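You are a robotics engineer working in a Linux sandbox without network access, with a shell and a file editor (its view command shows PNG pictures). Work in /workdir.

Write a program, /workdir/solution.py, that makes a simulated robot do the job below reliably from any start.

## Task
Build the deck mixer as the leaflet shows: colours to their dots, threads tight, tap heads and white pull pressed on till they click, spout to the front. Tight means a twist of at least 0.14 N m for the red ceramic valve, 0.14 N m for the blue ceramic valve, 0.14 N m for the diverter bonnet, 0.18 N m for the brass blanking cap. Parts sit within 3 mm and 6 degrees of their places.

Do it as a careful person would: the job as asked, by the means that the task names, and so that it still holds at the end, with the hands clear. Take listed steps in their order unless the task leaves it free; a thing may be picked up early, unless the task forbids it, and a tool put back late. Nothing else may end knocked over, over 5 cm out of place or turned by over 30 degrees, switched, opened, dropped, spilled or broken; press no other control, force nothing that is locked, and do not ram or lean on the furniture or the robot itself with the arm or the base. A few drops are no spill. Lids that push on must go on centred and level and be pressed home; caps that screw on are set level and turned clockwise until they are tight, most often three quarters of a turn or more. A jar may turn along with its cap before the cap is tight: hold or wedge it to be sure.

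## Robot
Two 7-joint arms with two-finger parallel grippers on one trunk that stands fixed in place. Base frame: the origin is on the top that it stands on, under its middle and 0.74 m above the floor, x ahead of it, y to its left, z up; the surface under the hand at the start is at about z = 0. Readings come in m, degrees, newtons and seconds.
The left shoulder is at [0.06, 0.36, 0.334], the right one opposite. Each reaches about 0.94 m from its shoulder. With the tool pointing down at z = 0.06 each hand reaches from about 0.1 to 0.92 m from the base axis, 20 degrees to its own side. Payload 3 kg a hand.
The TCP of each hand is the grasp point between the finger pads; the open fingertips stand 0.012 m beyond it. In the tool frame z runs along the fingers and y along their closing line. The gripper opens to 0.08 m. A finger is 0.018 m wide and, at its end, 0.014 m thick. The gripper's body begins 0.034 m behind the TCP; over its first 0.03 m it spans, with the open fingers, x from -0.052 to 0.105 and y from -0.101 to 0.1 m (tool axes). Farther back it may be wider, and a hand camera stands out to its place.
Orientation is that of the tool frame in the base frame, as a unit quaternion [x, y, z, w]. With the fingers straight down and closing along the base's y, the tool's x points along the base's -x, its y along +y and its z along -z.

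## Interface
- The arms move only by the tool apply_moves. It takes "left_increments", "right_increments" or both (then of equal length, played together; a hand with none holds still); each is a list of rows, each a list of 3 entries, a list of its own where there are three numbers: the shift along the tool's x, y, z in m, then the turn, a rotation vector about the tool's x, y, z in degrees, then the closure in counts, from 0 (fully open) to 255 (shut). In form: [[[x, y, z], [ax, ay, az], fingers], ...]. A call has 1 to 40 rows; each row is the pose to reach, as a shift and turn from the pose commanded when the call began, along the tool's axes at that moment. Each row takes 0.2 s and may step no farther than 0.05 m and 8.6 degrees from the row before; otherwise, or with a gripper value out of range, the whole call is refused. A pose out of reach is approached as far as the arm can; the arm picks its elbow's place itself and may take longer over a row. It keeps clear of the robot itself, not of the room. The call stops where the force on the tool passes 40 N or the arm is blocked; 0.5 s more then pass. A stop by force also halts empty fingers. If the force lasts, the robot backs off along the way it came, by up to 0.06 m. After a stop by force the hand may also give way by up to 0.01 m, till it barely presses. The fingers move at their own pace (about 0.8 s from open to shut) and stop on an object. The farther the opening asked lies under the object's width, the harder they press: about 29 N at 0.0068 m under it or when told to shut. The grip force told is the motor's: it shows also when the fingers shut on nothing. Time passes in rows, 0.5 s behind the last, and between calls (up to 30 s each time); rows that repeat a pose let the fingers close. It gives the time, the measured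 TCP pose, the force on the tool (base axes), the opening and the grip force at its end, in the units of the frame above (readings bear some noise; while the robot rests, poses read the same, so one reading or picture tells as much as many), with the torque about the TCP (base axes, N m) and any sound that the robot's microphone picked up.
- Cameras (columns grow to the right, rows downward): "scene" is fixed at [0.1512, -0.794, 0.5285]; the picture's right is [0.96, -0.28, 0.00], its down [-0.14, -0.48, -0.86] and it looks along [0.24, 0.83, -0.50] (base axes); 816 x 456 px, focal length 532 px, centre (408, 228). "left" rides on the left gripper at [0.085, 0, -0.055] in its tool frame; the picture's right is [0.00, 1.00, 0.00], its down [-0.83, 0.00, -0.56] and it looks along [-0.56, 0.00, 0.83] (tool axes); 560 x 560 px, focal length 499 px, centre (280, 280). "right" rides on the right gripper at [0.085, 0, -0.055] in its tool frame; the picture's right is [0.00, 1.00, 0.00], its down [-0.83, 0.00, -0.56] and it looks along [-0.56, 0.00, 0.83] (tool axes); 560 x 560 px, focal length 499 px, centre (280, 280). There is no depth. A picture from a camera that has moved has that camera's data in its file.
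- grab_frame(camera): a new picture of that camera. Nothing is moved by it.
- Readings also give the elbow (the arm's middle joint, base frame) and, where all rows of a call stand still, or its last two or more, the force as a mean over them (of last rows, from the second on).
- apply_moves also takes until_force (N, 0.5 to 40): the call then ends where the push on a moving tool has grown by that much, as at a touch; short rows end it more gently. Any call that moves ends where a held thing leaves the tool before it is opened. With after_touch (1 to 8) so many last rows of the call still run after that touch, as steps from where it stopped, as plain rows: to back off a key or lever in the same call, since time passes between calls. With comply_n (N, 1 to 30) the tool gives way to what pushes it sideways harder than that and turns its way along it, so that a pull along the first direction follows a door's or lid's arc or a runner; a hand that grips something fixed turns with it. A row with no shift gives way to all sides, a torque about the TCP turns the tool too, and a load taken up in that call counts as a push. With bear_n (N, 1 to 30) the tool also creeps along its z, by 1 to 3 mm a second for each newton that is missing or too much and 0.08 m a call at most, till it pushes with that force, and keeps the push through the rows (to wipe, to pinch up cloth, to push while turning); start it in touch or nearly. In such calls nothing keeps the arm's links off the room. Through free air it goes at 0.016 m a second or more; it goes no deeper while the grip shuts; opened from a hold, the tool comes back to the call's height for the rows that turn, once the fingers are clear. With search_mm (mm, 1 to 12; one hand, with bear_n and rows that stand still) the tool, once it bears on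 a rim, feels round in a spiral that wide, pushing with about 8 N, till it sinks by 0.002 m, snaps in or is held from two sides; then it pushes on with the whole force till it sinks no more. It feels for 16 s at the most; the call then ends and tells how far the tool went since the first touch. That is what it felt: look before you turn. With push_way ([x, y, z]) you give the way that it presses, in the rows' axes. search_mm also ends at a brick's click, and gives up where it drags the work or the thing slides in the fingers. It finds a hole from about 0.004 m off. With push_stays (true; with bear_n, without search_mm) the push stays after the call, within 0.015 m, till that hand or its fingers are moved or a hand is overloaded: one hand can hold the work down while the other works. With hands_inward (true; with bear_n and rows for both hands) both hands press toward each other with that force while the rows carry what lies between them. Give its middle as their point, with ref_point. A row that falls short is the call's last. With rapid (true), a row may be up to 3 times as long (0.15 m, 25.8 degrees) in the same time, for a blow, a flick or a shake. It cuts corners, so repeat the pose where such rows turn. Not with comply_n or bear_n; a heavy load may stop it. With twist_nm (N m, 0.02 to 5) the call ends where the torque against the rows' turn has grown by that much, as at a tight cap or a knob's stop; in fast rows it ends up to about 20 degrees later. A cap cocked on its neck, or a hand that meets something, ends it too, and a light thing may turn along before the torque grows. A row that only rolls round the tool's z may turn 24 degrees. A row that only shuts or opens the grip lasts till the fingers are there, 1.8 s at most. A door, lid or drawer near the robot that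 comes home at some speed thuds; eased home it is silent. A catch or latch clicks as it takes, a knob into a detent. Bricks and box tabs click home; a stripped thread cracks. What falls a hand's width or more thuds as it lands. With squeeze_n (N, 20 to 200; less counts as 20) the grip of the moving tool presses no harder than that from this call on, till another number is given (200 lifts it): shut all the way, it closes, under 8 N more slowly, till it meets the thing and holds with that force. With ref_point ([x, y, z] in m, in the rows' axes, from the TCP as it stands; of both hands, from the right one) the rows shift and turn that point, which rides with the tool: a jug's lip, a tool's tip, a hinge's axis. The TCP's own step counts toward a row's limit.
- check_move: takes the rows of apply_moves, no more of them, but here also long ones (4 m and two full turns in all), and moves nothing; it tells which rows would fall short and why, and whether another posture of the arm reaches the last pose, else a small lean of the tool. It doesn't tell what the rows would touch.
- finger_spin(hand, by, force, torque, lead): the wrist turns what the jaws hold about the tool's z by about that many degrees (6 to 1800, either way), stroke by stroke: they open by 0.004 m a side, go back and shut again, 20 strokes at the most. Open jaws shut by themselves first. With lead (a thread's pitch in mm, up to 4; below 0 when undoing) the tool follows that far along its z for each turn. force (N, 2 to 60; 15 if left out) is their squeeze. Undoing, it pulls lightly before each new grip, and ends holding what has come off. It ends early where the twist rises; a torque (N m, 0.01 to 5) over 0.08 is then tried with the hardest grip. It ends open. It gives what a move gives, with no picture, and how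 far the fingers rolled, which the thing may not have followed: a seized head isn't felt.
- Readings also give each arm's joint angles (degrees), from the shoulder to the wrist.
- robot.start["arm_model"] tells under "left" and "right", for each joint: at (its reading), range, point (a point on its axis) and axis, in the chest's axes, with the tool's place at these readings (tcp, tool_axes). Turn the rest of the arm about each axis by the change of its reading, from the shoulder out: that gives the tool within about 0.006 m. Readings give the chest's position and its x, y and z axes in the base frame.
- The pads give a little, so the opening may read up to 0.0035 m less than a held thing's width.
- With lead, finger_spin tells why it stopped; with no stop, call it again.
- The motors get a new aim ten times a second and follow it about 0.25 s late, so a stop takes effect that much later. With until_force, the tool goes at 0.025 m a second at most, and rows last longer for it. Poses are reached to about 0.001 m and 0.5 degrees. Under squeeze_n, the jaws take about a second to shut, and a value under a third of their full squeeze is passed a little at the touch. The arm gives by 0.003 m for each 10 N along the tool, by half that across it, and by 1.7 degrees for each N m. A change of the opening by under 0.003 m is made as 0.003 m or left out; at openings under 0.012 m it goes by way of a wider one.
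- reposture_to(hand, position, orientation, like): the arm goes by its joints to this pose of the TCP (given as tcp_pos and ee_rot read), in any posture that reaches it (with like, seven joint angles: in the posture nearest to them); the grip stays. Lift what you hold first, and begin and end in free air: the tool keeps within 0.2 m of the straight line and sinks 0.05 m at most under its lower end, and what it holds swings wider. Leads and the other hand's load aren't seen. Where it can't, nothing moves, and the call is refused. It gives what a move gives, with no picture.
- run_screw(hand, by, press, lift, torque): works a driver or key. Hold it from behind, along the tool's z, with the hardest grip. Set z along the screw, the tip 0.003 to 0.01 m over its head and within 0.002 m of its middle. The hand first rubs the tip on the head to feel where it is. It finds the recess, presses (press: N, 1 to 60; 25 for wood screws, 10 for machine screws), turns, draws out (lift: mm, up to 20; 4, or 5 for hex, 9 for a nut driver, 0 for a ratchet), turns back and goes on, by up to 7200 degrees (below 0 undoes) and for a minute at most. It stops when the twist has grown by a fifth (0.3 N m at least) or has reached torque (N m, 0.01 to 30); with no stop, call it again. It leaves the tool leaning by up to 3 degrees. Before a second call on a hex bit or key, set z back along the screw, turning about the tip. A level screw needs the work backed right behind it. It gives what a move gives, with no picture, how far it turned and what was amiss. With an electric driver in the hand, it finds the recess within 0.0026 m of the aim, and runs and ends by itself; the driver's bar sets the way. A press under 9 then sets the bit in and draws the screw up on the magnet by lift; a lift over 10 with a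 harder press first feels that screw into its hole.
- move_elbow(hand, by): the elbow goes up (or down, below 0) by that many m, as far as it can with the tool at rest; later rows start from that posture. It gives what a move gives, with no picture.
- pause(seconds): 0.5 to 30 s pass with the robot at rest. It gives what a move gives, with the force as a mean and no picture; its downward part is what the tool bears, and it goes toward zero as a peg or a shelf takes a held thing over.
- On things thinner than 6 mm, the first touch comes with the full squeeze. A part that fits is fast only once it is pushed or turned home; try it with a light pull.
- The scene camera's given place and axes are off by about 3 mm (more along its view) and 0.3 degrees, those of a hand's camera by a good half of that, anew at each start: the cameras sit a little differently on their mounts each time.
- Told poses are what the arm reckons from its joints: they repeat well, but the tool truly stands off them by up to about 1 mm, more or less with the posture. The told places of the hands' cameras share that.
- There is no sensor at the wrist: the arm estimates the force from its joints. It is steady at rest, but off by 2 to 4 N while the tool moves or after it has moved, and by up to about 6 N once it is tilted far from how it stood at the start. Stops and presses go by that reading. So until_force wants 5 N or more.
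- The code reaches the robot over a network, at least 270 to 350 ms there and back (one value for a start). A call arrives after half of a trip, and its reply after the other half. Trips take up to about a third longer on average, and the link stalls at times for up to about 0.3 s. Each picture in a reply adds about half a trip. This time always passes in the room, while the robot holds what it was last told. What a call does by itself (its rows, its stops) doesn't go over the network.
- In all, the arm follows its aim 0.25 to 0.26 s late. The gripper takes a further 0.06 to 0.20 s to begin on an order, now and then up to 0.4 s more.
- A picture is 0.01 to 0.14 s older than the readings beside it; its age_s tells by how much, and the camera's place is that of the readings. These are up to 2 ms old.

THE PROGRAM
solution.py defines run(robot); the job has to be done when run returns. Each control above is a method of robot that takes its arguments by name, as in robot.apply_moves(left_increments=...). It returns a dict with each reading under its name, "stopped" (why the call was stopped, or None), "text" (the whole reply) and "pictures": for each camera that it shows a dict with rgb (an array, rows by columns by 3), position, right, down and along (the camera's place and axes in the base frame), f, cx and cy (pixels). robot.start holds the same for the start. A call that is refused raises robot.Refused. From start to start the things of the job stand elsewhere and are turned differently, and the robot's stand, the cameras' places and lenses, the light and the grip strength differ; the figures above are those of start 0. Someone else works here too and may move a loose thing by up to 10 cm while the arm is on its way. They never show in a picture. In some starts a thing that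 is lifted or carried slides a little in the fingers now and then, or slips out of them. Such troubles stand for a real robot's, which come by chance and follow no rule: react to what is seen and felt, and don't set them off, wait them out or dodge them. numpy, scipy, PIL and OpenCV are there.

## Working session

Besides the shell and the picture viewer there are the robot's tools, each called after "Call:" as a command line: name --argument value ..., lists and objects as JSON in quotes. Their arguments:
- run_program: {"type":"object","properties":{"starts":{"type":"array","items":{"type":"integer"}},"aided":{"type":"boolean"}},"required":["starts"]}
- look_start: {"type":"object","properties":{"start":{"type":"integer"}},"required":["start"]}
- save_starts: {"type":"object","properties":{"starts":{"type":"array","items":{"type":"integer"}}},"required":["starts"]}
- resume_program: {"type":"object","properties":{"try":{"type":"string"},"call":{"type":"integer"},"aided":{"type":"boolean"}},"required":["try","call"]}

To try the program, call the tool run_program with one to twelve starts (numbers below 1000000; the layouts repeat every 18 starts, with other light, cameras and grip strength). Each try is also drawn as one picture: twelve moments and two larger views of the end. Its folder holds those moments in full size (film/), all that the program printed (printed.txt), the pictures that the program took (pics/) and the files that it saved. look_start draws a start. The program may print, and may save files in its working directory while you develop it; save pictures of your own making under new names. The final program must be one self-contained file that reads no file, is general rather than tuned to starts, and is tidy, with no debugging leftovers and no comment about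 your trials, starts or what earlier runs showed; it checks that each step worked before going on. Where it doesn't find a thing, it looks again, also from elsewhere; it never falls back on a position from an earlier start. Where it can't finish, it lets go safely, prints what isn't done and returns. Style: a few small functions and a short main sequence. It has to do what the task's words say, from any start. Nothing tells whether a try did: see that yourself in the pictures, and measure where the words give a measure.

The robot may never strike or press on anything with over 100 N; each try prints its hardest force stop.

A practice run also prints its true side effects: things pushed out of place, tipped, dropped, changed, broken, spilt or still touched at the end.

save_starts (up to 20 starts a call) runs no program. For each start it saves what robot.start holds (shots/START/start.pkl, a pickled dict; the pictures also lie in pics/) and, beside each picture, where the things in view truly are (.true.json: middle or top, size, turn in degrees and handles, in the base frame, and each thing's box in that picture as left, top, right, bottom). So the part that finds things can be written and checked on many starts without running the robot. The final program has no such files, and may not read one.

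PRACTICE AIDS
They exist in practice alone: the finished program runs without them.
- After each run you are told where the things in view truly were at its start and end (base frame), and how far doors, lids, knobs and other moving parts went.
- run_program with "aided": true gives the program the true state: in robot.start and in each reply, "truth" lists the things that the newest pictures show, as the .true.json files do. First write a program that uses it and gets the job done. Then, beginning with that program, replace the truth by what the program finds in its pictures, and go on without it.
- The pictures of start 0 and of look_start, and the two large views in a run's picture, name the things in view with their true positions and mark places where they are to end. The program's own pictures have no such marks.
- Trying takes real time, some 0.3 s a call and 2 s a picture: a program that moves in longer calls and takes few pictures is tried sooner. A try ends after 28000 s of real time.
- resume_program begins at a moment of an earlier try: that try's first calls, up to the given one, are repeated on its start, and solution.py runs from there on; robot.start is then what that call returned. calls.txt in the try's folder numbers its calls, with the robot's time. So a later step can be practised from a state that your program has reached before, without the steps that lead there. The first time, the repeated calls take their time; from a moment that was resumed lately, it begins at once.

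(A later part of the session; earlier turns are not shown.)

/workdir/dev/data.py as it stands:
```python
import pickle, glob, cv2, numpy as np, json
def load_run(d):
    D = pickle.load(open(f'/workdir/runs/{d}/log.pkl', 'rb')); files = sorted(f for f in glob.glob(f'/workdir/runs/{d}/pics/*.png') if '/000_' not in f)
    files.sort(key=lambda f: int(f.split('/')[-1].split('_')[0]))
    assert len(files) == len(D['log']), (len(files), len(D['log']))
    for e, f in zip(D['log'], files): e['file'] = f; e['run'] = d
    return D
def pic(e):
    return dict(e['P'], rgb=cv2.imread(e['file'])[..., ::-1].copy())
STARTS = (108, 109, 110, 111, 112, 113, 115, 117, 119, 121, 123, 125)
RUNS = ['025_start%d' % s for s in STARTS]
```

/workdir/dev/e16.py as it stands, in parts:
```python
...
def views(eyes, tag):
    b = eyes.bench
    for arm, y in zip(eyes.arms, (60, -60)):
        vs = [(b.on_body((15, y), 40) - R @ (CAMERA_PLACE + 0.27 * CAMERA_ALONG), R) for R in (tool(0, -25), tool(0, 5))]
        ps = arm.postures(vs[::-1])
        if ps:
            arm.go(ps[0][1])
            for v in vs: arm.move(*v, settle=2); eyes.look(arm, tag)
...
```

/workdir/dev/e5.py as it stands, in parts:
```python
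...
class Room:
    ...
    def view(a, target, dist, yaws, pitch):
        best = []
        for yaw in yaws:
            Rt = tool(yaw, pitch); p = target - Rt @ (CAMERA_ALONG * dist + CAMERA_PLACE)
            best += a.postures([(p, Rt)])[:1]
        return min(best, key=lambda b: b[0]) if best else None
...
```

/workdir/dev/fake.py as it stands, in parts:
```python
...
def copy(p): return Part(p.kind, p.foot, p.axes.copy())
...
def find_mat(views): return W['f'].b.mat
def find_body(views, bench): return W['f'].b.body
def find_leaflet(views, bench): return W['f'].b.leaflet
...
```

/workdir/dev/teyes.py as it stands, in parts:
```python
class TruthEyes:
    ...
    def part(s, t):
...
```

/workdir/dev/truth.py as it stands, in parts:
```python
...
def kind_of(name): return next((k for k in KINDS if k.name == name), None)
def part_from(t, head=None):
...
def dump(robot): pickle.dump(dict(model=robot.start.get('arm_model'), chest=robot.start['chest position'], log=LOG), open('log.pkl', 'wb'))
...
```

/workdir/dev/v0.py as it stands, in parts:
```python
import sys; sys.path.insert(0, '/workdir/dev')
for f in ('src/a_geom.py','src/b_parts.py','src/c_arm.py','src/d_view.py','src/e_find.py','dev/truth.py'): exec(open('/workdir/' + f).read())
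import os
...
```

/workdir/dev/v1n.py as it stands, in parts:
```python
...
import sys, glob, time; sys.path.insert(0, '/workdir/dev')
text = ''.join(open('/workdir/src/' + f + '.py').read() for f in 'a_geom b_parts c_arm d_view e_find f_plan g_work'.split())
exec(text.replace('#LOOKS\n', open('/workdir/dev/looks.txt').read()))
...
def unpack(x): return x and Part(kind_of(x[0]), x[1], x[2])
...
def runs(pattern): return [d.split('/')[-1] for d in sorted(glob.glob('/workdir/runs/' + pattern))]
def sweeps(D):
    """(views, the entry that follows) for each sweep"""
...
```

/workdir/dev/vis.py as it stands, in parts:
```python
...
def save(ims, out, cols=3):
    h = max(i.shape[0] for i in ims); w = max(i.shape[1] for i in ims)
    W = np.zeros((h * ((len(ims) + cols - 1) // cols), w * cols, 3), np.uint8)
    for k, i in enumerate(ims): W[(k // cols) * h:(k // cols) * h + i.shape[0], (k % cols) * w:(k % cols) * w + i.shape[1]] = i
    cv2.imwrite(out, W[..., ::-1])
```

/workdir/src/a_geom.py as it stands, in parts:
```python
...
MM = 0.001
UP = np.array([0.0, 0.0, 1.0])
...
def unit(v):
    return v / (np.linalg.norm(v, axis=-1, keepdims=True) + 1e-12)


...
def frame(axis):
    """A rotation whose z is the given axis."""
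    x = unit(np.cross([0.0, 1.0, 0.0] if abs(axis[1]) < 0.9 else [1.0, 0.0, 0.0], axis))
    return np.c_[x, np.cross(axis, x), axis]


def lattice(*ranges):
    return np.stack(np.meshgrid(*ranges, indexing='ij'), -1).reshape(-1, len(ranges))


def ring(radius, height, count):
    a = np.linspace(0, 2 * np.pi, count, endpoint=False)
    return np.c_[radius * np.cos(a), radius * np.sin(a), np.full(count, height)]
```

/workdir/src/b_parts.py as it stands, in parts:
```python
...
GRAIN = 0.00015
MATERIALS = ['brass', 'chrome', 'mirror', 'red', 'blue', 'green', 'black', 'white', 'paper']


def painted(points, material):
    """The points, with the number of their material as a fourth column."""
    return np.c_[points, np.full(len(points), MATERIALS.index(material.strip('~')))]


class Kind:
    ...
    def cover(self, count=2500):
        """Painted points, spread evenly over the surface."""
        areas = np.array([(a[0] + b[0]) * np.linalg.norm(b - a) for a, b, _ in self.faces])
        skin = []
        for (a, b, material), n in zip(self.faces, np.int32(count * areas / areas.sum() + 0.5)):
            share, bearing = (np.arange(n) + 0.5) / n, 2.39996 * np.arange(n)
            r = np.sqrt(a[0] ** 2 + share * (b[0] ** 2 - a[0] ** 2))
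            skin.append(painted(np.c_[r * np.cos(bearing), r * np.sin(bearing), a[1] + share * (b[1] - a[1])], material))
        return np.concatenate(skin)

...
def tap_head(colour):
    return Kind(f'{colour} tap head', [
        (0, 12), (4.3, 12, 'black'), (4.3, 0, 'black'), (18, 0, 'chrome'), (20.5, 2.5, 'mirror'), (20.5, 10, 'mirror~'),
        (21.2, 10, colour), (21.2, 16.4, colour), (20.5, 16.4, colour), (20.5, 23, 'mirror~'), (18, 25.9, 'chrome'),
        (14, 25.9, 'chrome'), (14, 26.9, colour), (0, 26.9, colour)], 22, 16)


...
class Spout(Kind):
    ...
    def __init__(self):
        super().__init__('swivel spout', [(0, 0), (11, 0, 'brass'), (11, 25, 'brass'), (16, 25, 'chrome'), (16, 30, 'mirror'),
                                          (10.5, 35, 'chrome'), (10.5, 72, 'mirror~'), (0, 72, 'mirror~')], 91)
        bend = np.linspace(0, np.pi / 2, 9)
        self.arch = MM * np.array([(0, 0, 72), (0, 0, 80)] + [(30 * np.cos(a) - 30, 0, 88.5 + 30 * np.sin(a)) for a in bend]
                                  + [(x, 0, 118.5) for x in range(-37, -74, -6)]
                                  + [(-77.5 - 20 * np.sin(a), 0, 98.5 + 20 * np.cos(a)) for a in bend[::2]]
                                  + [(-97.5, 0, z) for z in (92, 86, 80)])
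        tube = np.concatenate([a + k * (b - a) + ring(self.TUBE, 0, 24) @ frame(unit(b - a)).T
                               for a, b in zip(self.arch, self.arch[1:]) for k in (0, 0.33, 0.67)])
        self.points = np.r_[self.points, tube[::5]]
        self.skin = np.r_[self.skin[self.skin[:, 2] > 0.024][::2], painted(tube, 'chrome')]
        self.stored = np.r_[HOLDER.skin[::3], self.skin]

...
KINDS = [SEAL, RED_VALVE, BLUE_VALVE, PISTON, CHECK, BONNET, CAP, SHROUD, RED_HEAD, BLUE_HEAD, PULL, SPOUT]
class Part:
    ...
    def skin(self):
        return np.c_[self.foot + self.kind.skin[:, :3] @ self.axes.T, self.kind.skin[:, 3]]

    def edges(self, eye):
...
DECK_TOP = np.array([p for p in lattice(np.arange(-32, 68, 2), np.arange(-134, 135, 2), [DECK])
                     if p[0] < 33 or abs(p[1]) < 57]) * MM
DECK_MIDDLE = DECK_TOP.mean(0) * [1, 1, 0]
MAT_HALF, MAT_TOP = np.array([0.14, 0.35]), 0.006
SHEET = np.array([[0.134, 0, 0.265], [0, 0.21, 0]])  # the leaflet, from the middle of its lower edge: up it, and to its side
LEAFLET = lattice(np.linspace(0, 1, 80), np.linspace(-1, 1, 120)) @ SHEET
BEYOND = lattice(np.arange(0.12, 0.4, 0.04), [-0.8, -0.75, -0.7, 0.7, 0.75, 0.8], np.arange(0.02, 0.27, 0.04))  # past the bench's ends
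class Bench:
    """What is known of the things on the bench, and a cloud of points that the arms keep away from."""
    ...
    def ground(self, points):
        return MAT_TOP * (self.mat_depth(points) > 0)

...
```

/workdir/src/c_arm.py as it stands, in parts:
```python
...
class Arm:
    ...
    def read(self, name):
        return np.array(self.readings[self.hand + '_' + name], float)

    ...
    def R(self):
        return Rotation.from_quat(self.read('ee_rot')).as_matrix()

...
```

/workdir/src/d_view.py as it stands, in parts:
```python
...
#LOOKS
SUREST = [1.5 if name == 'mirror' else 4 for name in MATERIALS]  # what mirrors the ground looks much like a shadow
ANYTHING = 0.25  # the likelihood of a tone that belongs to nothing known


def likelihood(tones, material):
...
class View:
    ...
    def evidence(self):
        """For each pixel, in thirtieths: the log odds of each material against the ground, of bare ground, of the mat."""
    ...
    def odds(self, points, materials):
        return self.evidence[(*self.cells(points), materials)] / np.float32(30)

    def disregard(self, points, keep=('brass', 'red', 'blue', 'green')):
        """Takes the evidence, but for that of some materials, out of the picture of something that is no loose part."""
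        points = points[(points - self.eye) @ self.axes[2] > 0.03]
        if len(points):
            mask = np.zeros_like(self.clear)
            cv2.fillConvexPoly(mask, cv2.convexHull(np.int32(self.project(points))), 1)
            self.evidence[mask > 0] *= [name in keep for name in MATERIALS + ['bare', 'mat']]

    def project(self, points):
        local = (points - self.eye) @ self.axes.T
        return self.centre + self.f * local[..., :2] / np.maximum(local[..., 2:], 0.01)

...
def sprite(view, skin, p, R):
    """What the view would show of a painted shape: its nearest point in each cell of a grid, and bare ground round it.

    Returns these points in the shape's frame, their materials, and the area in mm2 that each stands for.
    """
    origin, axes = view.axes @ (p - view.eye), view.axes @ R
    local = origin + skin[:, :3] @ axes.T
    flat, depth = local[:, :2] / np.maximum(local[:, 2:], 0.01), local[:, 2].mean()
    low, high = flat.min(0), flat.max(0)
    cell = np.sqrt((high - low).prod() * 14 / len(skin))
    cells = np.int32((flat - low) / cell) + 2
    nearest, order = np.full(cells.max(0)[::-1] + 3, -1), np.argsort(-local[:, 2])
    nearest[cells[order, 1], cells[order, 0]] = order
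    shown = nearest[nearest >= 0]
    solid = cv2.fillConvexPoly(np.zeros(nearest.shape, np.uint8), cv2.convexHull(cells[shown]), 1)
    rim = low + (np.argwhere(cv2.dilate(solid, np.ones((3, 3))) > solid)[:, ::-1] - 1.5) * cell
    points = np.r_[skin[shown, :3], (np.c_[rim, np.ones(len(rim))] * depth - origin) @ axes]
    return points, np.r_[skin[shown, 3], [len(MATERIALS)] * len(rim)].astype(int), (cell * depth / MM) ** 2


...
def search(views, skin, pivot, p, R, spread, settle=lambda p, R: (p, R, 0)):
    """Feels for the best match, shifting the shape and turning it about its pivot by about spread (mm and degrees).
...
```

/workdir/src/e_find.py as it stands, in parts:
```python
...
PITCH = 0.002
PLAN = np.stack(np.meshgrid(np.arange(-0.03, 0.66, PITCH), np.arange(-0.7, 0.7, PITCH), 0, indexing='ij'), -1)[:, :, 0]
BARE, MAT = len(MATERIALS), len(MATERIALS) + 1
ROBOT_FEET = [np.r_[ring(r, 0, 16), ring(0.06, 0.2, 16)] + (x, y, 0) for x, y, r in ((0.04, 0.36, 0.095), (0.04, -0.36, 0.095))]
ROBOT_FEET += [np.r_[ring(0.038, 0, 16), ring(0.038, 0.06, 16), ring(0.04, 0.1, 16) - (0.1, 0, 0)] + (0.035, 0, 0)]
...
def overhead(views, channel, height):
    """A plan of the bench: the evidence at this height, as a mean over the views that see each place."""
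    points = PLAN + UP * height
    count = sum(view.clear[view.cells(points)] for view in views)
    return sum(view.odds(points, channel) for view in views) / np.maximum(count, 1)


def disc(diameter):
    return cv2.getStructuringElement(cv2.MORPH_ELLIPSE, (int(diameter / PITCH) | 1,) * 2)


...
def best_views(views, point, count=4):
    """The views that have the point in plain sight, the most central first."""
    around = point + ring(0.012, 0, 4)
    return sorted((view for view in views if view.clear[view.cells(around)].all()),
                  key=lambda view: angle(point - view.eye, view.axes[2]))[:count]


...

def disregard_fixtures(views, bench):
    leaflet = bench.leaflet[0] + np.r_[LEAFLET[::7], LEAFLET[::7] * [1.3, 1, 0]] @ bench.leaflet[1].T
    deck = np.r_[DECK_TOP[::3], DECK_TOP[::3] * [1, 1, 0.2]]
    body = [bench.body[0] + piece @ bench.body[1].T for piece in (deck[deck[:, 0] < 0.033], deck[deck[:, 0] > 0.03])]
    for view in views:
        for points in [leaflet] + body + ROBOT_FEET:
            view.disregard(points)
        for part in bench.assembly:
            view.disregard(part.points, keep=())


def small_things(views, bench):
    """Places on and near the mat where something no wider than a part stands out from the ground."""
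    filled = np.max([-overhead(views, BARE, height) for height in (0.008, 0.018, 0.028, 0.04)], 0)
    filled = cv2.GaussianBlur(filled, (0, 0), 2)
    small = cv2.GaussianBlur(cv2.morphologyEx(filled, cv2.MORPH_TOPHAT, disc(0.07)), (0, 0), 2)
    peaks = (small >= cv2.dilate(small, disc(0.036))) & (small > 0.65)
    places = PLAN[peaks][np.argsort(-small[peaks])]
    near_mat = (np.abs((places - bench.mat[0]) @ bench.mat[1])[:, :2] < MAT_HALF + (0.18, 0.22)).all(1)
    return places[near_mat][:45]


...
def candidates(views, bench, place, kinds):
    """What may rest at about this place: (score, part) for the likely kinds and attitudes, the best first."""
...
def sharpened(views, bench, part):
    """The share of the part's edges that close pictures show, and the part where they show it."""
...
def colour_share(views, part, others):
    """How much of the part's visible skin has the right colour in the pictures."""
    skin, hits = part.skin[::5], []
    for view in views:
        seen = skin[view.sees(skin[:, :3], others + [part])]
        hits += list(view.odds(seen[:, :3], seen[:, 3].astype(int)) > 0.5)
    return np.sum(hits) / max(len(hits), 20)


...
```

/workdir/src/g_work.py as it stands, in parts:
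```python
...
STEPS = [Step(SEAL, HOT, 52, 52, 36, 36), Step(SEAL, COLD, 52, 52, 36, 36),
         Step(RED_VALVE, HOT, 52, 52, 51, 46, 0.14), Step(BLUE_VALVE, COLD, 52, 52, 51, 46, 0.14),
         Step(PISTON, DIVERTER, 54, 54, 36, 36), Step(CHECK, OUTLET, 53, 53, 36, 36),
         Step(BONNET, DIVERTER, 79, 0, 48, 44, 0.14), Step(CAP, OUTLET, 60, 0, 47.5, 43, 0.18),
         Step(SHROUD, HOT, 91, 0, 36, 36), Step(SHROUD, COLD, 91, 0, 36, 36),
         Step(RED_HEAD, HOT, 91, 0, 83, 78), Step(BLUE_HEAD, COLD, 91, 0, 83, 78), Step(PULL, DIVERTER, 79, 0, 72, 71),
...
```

View /tmp/a.png

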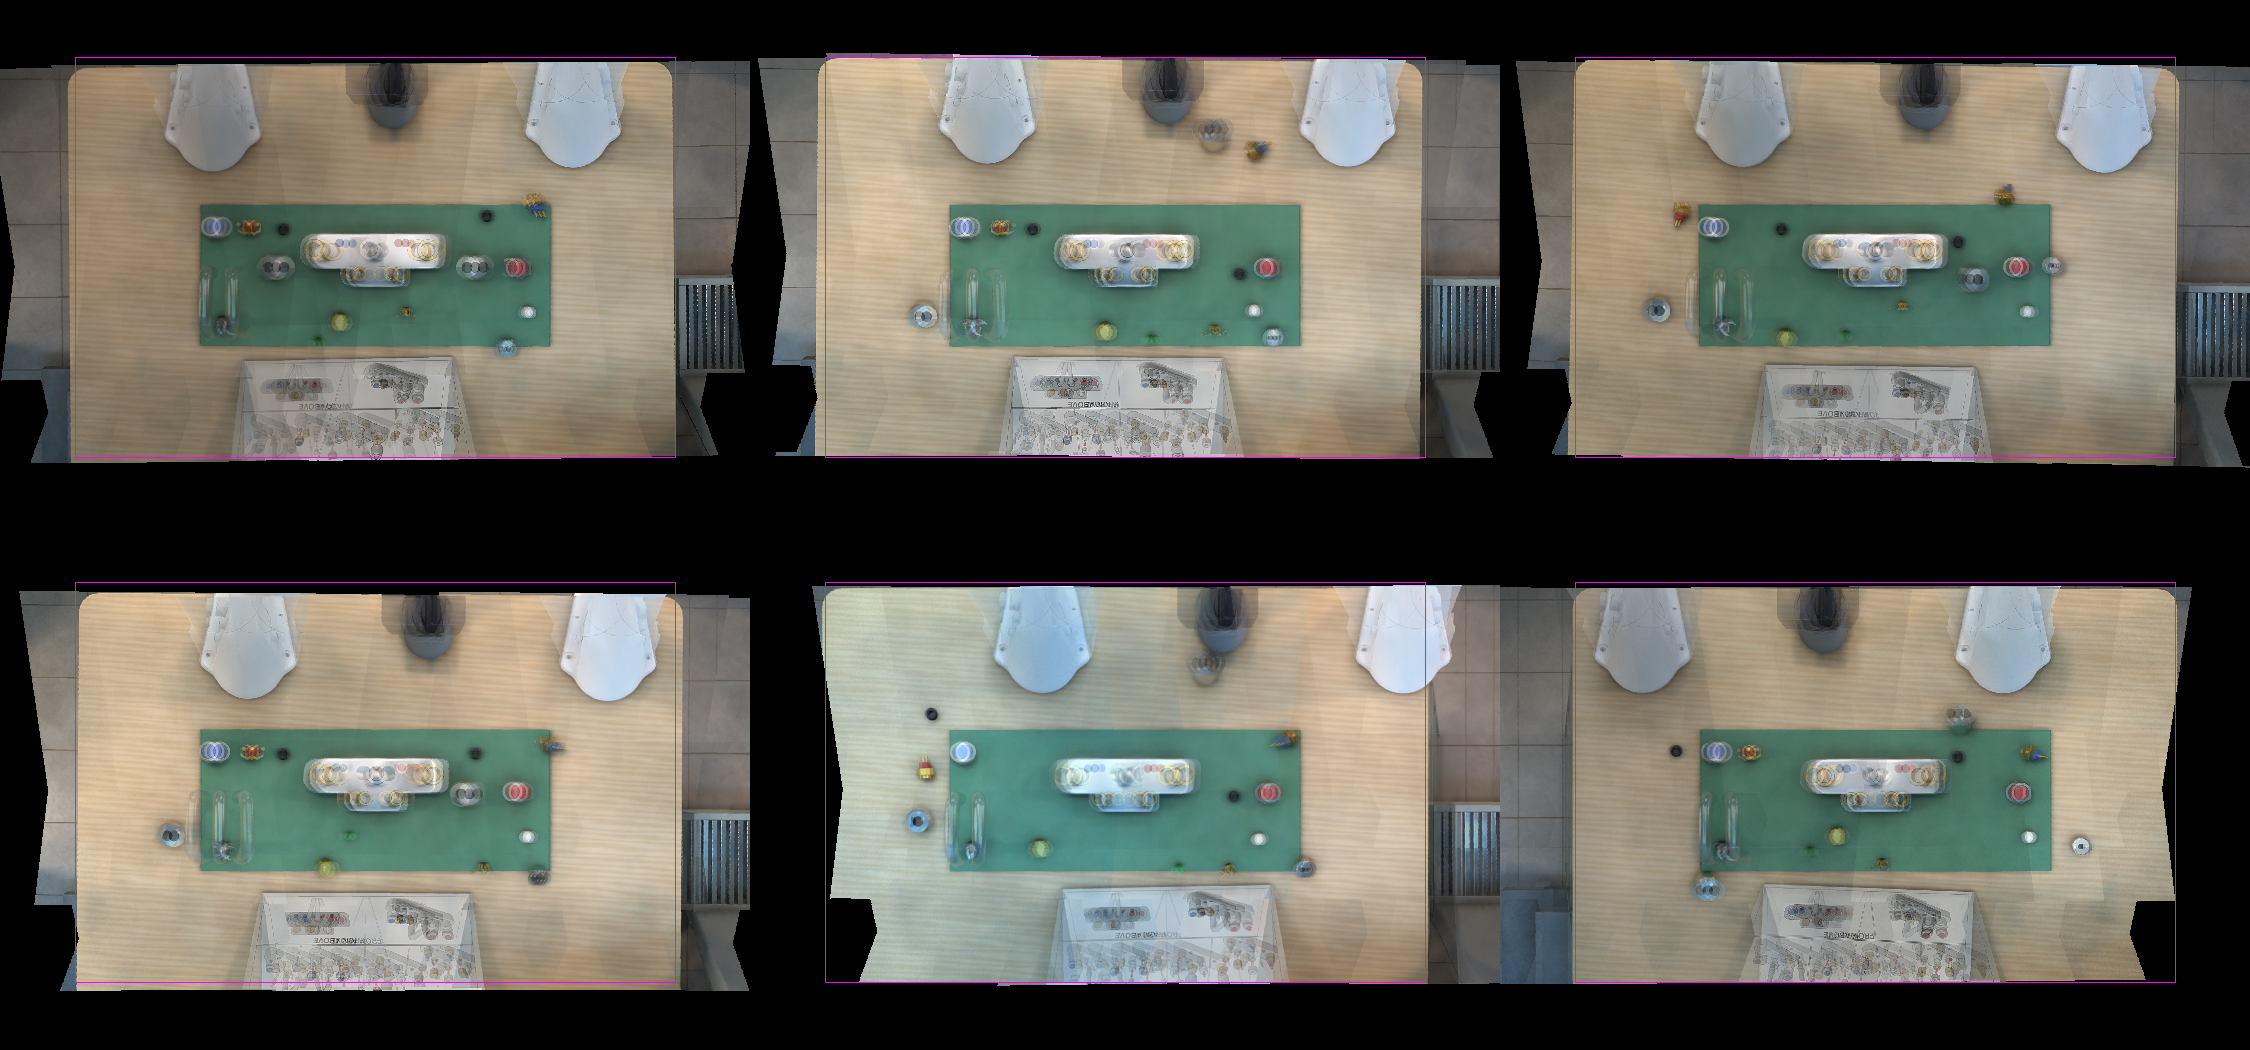

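```bash
cd /workdir; python3 - <<'E'
import re
def sub(path, old, new, count=1):
    s = open(path).read(); assert s.count(old) >= 1, (path, old); 
    if count == 1: assert s.count(old) == 1, (path, old, s.count(old))
    open(path, 'w').write(s.replace(old, new))
B = 'src/b_parts.py'
s = open(B).read()
head, rest = s.split('def painted', 1)
rest = rest.replace("'mirror'", "'chrome'").replace("'mirror~'", "'chrome~'")
open(B, 'w').write(head + 'def painted' + rest)
sub(B, '''def painted(points, material):
    """The points, with the number of their material as a fourth column."""
    return np.c_[points, np.full(len(points), MATERIALS.index(material.strip('~')))]
''', '''def painted(points, material, normals=UP):
    """A skin: for each point its place, the surface's normal and the number of its material."""
    return np.c_[points, normals + 0 * points, np.full(len(points), MATERIALS.index(material.strip('~')))]


def shown_as(skin, eye, up):
    """The skin's materials as seen from the eye; chrome that sends the gaze downward mirrors the ground."""
    gaze, normals, materials = skin[:, :3] - eye, skin[:, 3:6], skin[:, 6].astype(int)
    downward = (gaze - 2 * (gaze * normals).sum(1, keepdims=True) * normals) @ up < 0
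    return np.where(downward & (materials == MATERIALS.index('chrome')), MATERIALS.index('mirror'), materials)
''')
sub(B, '''            share, bearing = (np.arange(n) + 0.5) / n, 2.39996 * np.arange(n)
            r = np.sqrt(a[0] ** 2 + share * (b[0] ** 2 - a[0] ** 2))
            skin.append(painted(np.c_[r * np.cos(bearing), r * np.sin(bearing), a[1] + share * (b[1] - a[1])], material))
''', '''            share, bearing = (np.arange(n)[:, None] + 0.5) / n, 2.39996 * np.arange(n)
            out, (dr, dz) = np.c_[np.cos(bearing), np.sin(bearing), 0 * bearing], b - a
            points = out * np.sqrt(a[0] ** 2 + share * (b[0] ** 2 - a[0] ** 2)) + UP * (a[1] + share * dz)
            skin.append(painted(points, material, unit(out * dz - UP * dr)))
''')
sub(B, '''        tube = np.concatenate([a + k * (b - a) + ring(self.TUBE, 0, 24) @ frame(unit(b - a)).T
                               for a, b in zip(self.arch, self.arch[1:]) for k in (0, 0.33, 0.67)])
        self.points = np.r_[self.points, tube[::5]]
        self.skin = np.r_[self.skin[self.skin[:, 2] > 0.024][::2], painted(tube, 'chrome')]
''', '''        hoops = [(a + k * (b - a), ring(1, 0, 24) @ frame(unit(b - a)).T)
                 for a, b in zip(self.arch, self.arch[1:]) for k in (0, 0.33, 0.67)]
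        tube = np.concatenate([painted(centre + self.TUBE * out, 'chrome', out) for centre, out in hoops])
        self.points = np.r_[self.points, tube[::5, :3]]
        self.skin = np.r_[self.skin[self.skin[:, 2] > 0.024][::2], tube]
''')
sub(B, '''        return np.c_[self.foot + self.kind.skin[:, :3] @ self.axes.T, self.kind.skin[:, 3]]
''', '''        skin = self.kind.skin
        return np.c_[self.foot + skin[:, :3] @ self.axes.T, skin[:, 3:6] @ self.axes.T, skin[:, 6]]
''')
sub(B, '''MAT_HALF, MAT_TOP = np.array([0.14, 0.35]), 0.006
''', '''MAT_HALF, MAT_TOP = np.array([0.14, 0.35]), 0.006
TABLE = lattice(np.linspace(-0.42, 0.35, 40), np.linspace(-0.585, 0.585, 60), [0])  # about the mat's middle
''')
V = 'src/d_view.py'
sub(V, '''    return points, np.r_[skin[shown, 3], [len(MATERIALS)] * len(rim)].astype(int), (cell * depth / MM) ** 2
''', '''    return points, np.r_[shown_as(skin[shown], (view.eye - p) @ R, R[2]), np.full(len(rim), BARE)], (cell * depth / MM) ** 2
''')
sub(V, '''ANYTHING = 0.25  # the likelihood of a tone that belongs to nothing known
''', '''ANYTHING = 0.25  # the likelihood of a tone that belongs to nothing known
BARE, MAT = len(MATERIALS), len(MATERIALS) + 1
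''')
sub(V, '''    def disregard(self, points, keep=('brass', 'red', 'blue', 'green')):
        """Takes the evidence, but for that of some materials, out of the picture of something that is no loose part."""
        points = points[(points - self.eye) @ self.axes[2] > 0.03]
        if len(points):
            mask = np.zeros_like(self.clear)
            cv2.fillConvexPoly(mask, cv2.convexHull(np.int32(self.project(points))), 1)
            self.evidence[mask > 0] *= [name in keep for name in MATERIALS + ['bare', 'mat']]
''', '''    def covered(self, points):
        """The pixels within the points' outline."""
        mask, points = np.zeros_like(self.clear), points[(points - self.eye) @ self.axes[2] > 0.03]
        if len(points):
            cv2.fillConvexPoly(mask, cv2.convexHull(np.int32(self.project(points))), 1)
        return mask > 0

    def disregard(self, pixels, keep=('brass', 'red', 'green')):
        """Takes the evidence, but for that of some materials, out of pixels that show no bare ground behind the parts."""
        self.evidence[pixels] *= [name in keep for name in MATERIALS + ['bare', 'mat']]
''')
F = 'src/e_find.py'
sub(F, '''BARE, MAT = len(MATERIALS), len(MATERIALS) + 1
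''', '')
sub(F, "np.arange(-0.7, 0.7, PITCH)", "np.arange(-0.82, 0.82, PITCH)")
sub(F, '''        hits += list(view.odds(seen[:, :3], seen[:, 3].astype(int)) > 0.5)''', '''        hits += list(view.odds(seen[:, :3], shown_as(seen, view.eye, UP)) > 0.5)''')
E
grep -n "ROBOT_FEET" src/*.py
cat > dev/s1.py <<'E'
exec(open('/workdir/dev/v1n.py').read())
D = load_run('029_start132'); i, views = next(sweeps(D)); ims = []
for k in (0, 1, 2, 3, 8, 9, 10, 11):
    v = views[k]; im = v.rgb.copy()
    for pts in ROBOT_FEET:
        m = np.uint8(v.covered(pts)); cv2.drawContours(im, cv2.findContours(m, 0, 2)[0], -1, (255, 0, 255), 1)
    ims.append(im)
vis.save(ims, '/tmp/a.png', 4)
E
python3 dev/s1.py
```

```text
src/e_find.py:7:ROBOT_FEET = [np.r_[ring(r, 0, 16), ring(0.06, 0.2, 16)] + (x, y, 0) for x, y, r in ((0.04, 0.36, 0.095), (0.04, -0.36, 0.095))]
src/e_find.py:8:ROBOT_FEET += [np.r_[ring(0.038, 0, 16), ring(0.038, 0.06, 16), ring(0.04, 0.1, 16) - (0.1, 0, 0)] + (0.035, 0, 0)]
src/e_find.py:96:        for points in [leaflet] + body + ROBOT_FEET:
```

View /tmp/a.png

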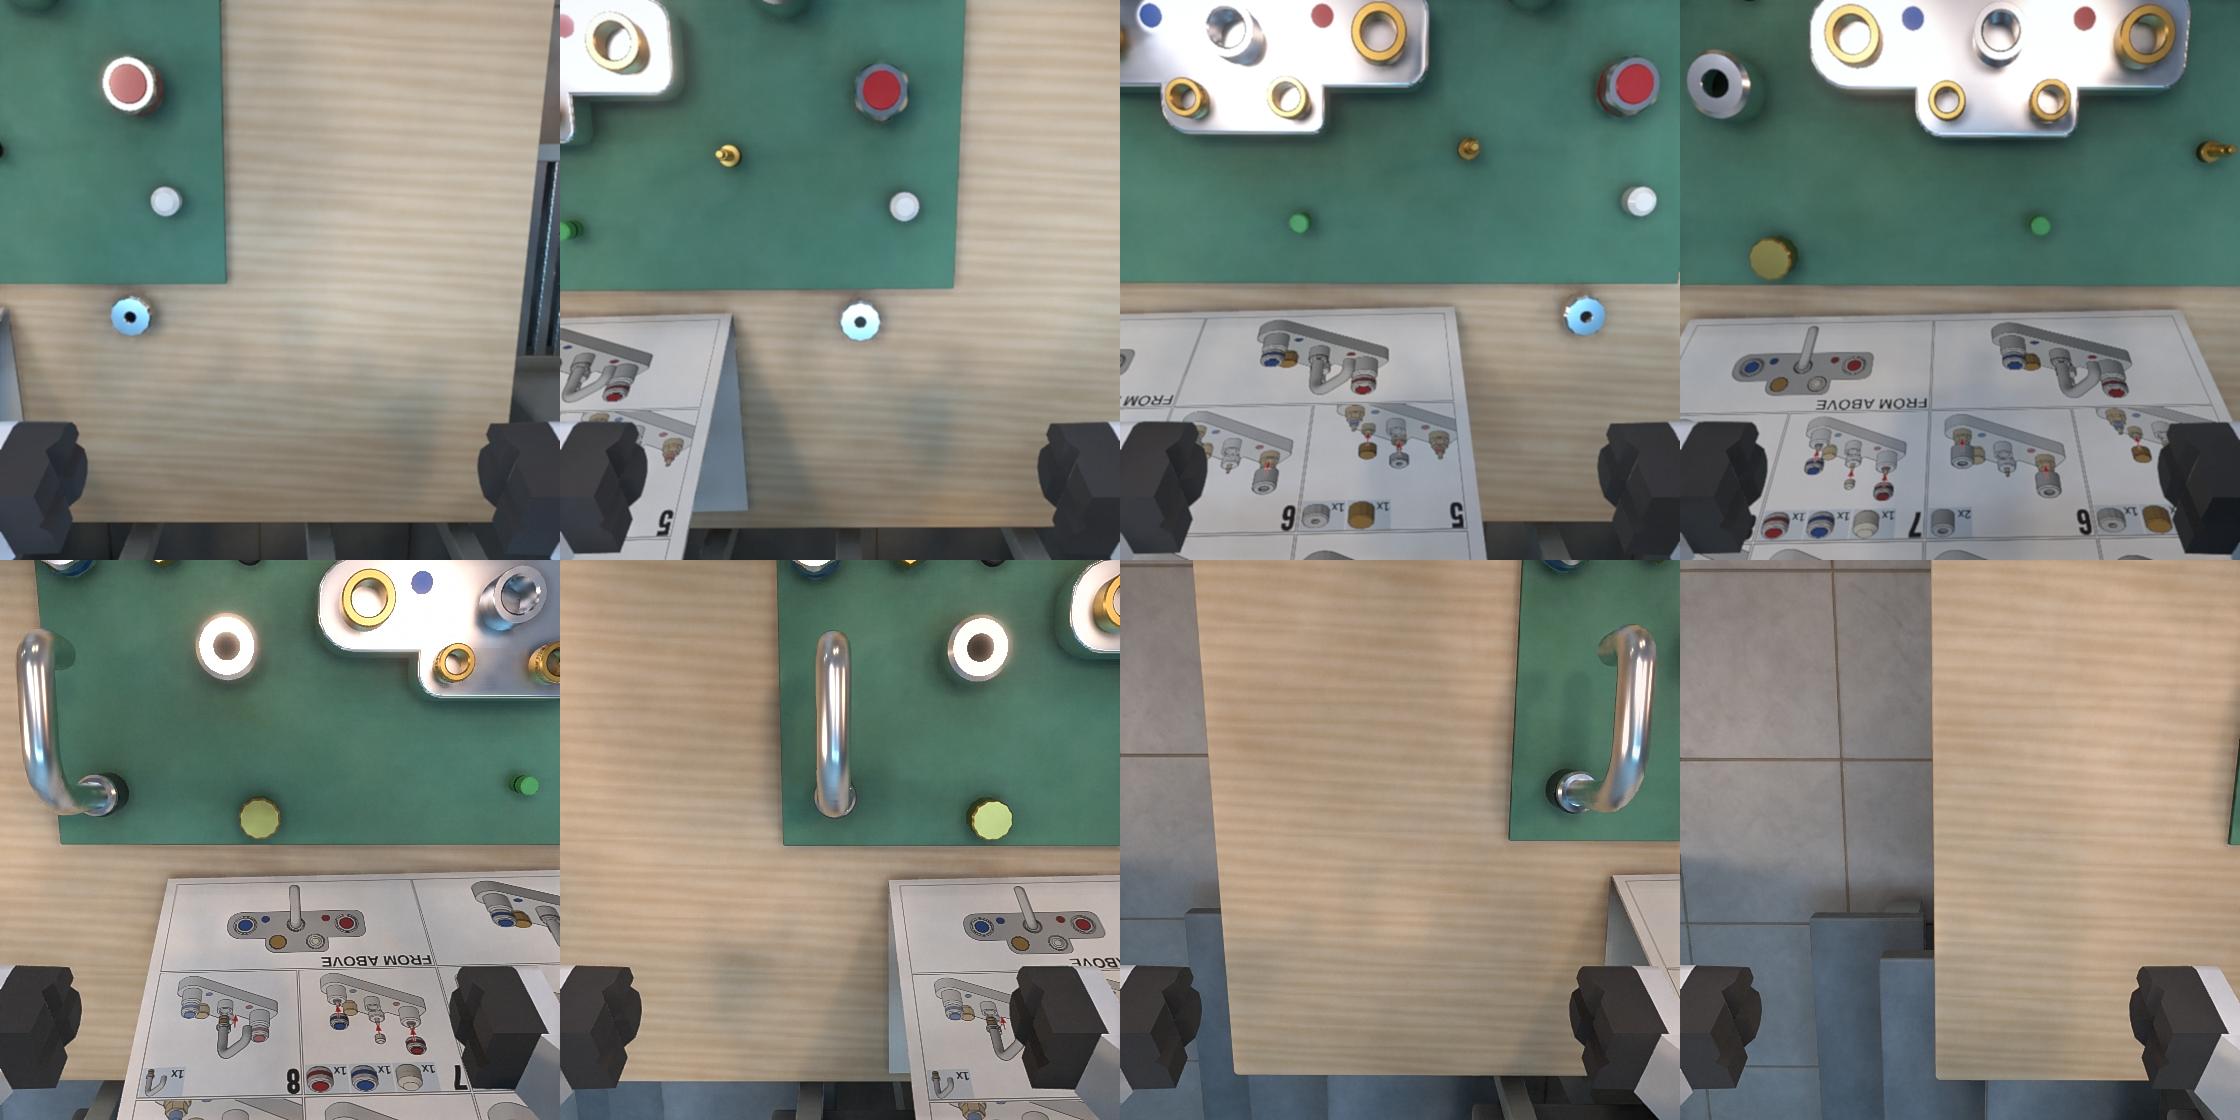

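```bash
cd /workdir; sed -i 's/for k in (0, 1, 2, 3, 8, 9, 10, 11)/for k in (4, 5, 6, 7, 12, 13, 14, 15)/' dev/s1.py; python3 dev/s1.py
```

```text
(no output)
```

View /tmp/a.png

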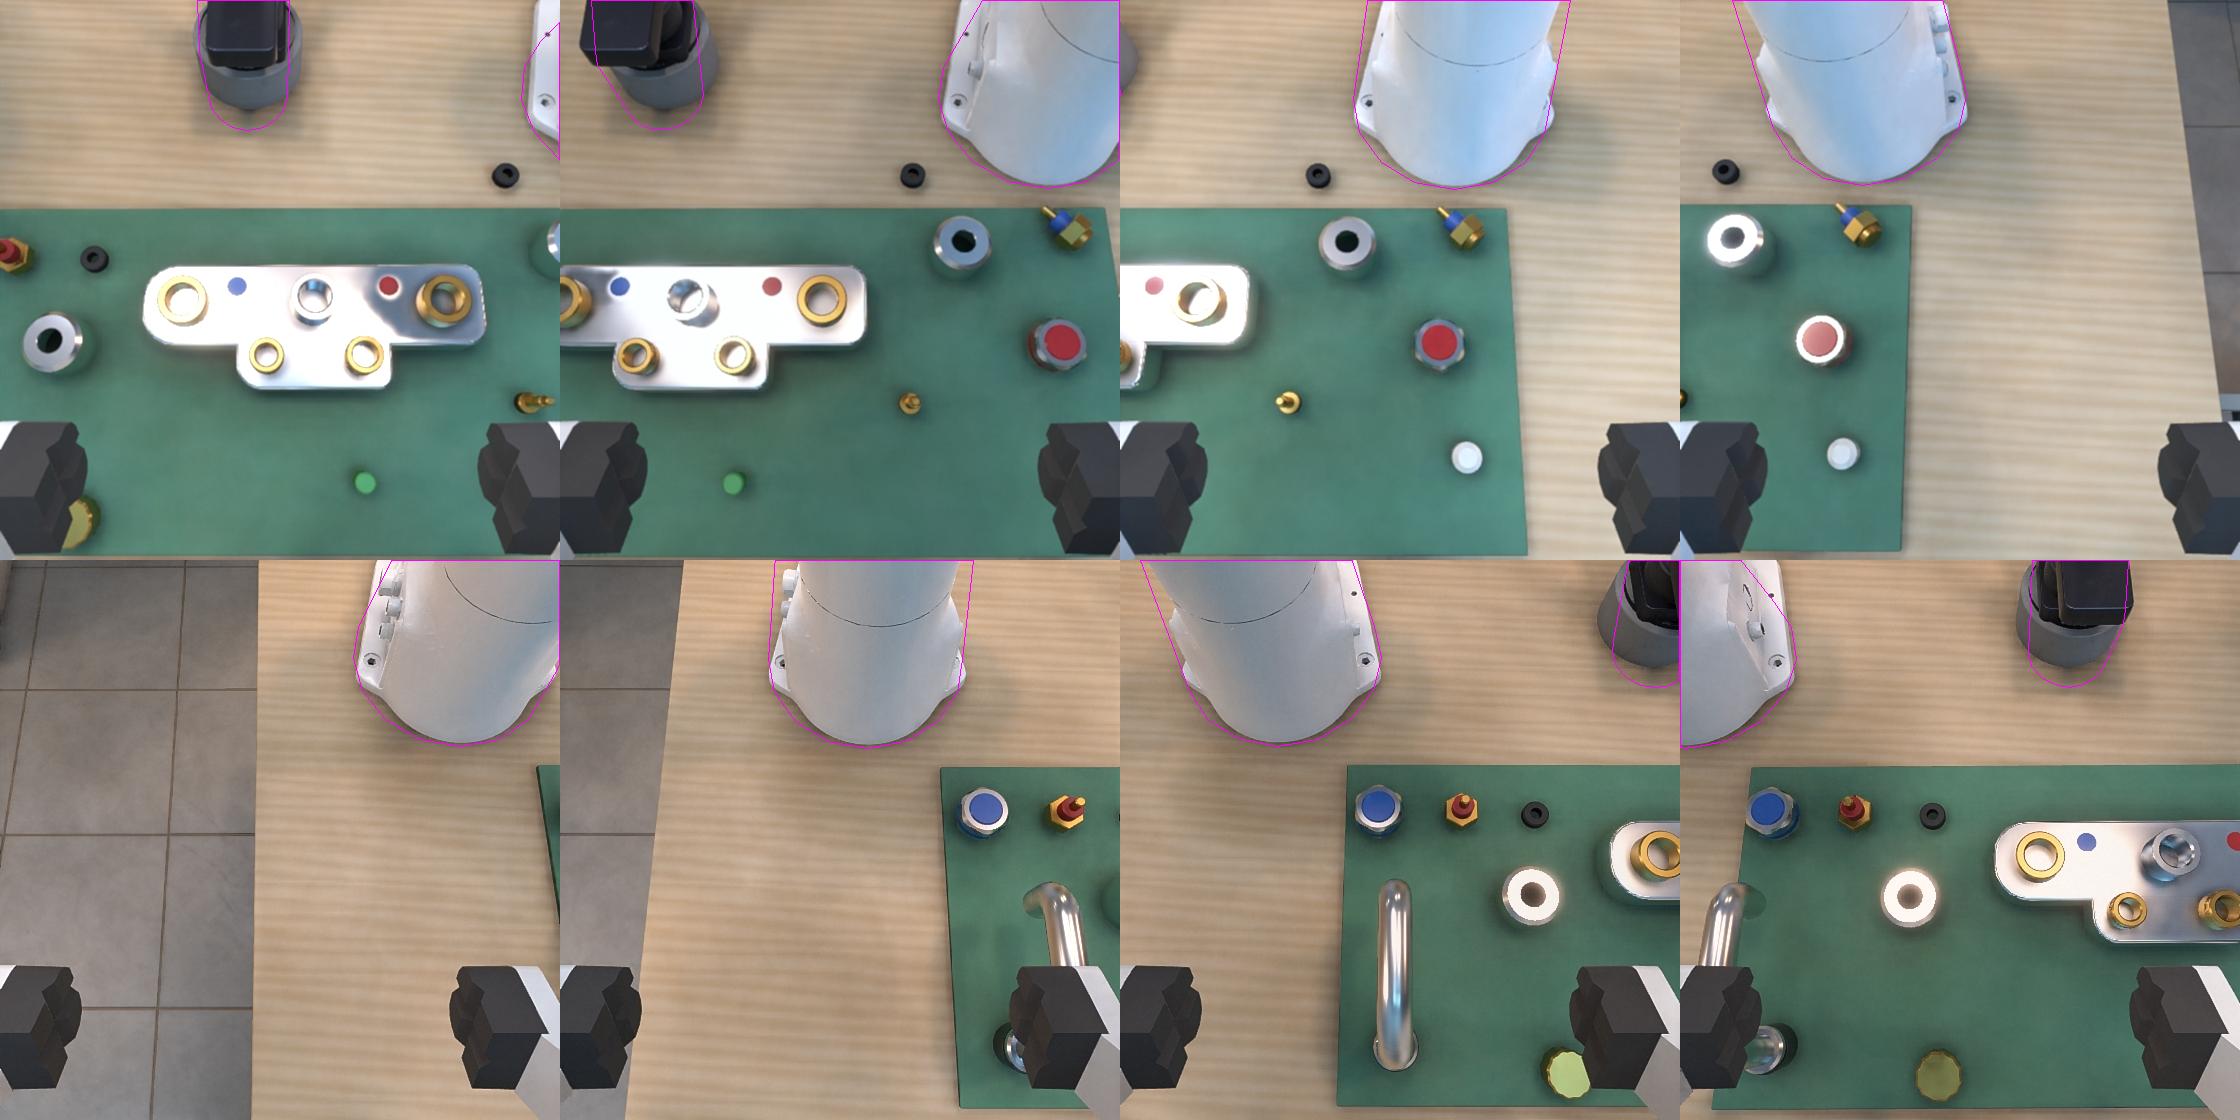

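```bash
cd /workdir; cat > dev/edit.py <<'E'
def sub(path, old, new):
    path = '/workdir/src/' + path + '.py'
    s = open(path).read(); assert s.count(old) == 1, (path, old[:60], s.count(old))
    open(path, 'w').write(s.replace(old, new))
def func(path, name, new):
    """replace a top-level function"""
    import re
    path = '/workdir/src/' + path + '.py'; s = open(path).read()
    m = re.search(r'^def %s\(.*?(?=^\S|\Z)' % name, s[:], re.S | re.M)
    m = re.compile(r'^def %s\(.*?\n(?=\n\n\S|\Z)' % name, re.S | re.M).search(s); assert m, name
    open(path, 'w').write(s[:m.start()] + new.lstrip('\n') + s[m.end():])
E
python3 - <<'E'
exec(open('/workdir/dev/edit.py').read())
sub('e_find', '''ROBOT_FEET = [np.r_[ring(r, 0, 16), ring(0.06, 0.2, 16)] + (x, y, 0) for x, y, r in ((0.04, 0.36, 0.095), (0.04, -0.36, 0.095))]
ROBOT_FEET += [np.r_[ring(0.038, 0, 16), ring(0.038, 0.06, 16), ring(0.04, 0.1, 16) - (0.1, 0, 0)] + (0.035, 0, 0)]
''', '''ROBOT_FEET = [np.r_[ring(0.08, 0, 40), ring(0.07, 0.2, 16), lattice(np.arange(-0.16, 0.02, 0.01), [-0.102, 0.102], [0, 0.015])]
              + (0.06, y, 0) for y in (-0.36, 0.36)] + [np.r_[ring(0.056, 0, 30), ring(0.056, 0.13, 16)]]
''')
func('e_find', 'disregard_fixtures', '''
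def disregard_fixtures(views, bench):
    leaflet = bench.leaflet[0] + np.r_[LEAFLET[::7], LEAFLET[::7] * [1.45, 1, 0]] * [1, 1.02, 1] @ bench.leaflet[1].T
    deck = np.r_[DECK_TOP[::3], DECK_TOP[::3] * [1, 1, 0.2]]
    body = [bench.body[0] + piece @ bench.body[1].T for piece in (deck[deck[:, 0] < 0.033], deck[deck[:, 0] > 0.03])]
    for view in views:
        view.disregard(~view.covered(bench.mat[0] + TABLE))
        for points in [leaflet] + body + ROBOT_FEET:
            view.disregard(view.covered(points))
        for part in bench.assembly:
            view.disregard(view.covered(part.points), keep=())
''')
func('e_find', 'small_things', '''
def small_things(views):
    """Places where something no wider than a part stands out from the ground."""
    filled = np.max([-overhead(views, BARE, height) for height in (0.008, 0.018, 0.028, 0.04)], 0)
    filled = cv2.GaussianBlur(filled, (0, 0), 2)
    small = cv2.GaussianBlur(cv2.morphologyEx(filled, cv2.MORPH_TOPHAT, disc(0.07)), (0, 0), 2)
    peaks = (small >= cv2.dilate(small, disc(0.036))) & (small > 0.65)
    return PLAN[peaks][np.argsort(-small[peaks])][:45]
''')
E
cat > dev/s1.py <<'E'
exec(open('/workdir/dev/v1n.py').read())
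out = []
for r in (runs('028*') + runs('029*'))[int(sys.argv[1])::2]:
    D = load_run(r)
    for n, (i, views) in enumerate(sweeps(D)):
        if n > 2: break
        t0 = time.time(); e = D['log'][i]; b = Bench(); b.fitted = [unpack(x) for x in e['fitted']]; wanted = [s.kind for s in STEPS[len(b.fitted):]]
        b.mat = find_mat(views); b.body = find_body(views, b); b.leaflet = find_leaflet(views, b); disregard_fixtures(views, b)
        T = [t for x in D['log'][i:i + 16] for t in x['truth'] if 'yaw' in t and kind_of(t['name'])]
        places = small_things(views)
        for place in places:
            for s, p in candidates(views, b, place, [k for k in KINDS if k in wanted]):
                met, q = sharpened(best_views(views, place + UP * 0.015), b, p)
                err, t = min([(np.linalg.norm((part_from(t).middle - p.middle)[:2]) / MM, t) for t in T], key=first)
                out.append((r, i, p.kind.name, int(s), round(met, 2), round(p.tilt), (p.middle / MM).round(), round(err), t['name'], t['tilt']))
        print(r, i, len(places), '%.0fs' % (time.time() - t0), flush=True)
pickle.dump(out, open('/tmp/c%s.pkl' % sys.argv[1], 'wb'))
E
cat dev/two.sh; sh dev/two.sh s1.py
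```

```text
cd /workdir; export OMP_NUM_THREADS=1 OPENBLAS_NUM_THREADS=1; f=$1; shift; (timeout 570 python3 dev/$f 0 "$@" > /tmp/f1.txt 2>&1 & timeout 570 python3 dev/$f 1 "$@" > /tmp/f2.txt 2>&1; wait); cat /tmp/f1.txt /tmp/f2.txt
028_start126 0 42 35s
028_start128 0 42 35s
028_start128 81 39 19s
028_start128 103 37 17s
029_start130 0 36 29s
029_start132 0 43 32s
029_start132 41 44 31s
029_start132 60 38 26s
029_start134 0 37 27s
029_start134 22 34 23s
029_start136 0 45 34s
029_start136 73 36 17s
029_start136 100 33 17s
029_start138 0 29 26s
029_start138 84 40 21s
029_start138 120 25 13s
029_start140 0 40 32s
028_start127 0 44 35s
028_start127 22 39 32s
028_start127 67 40 29s
028_start129 0 41 34s
029_start131 0 45 35s
029_start133 0 40 30s
029_start133 32 39 28s
029_start133 53 42 31s
029_start135 0 45 34s
029_start137 0 45 34s
029_start139 0 45 33s
029_start139 107 38 13s
029_start139 126 36 14s
029_start141 0 39 34s
```

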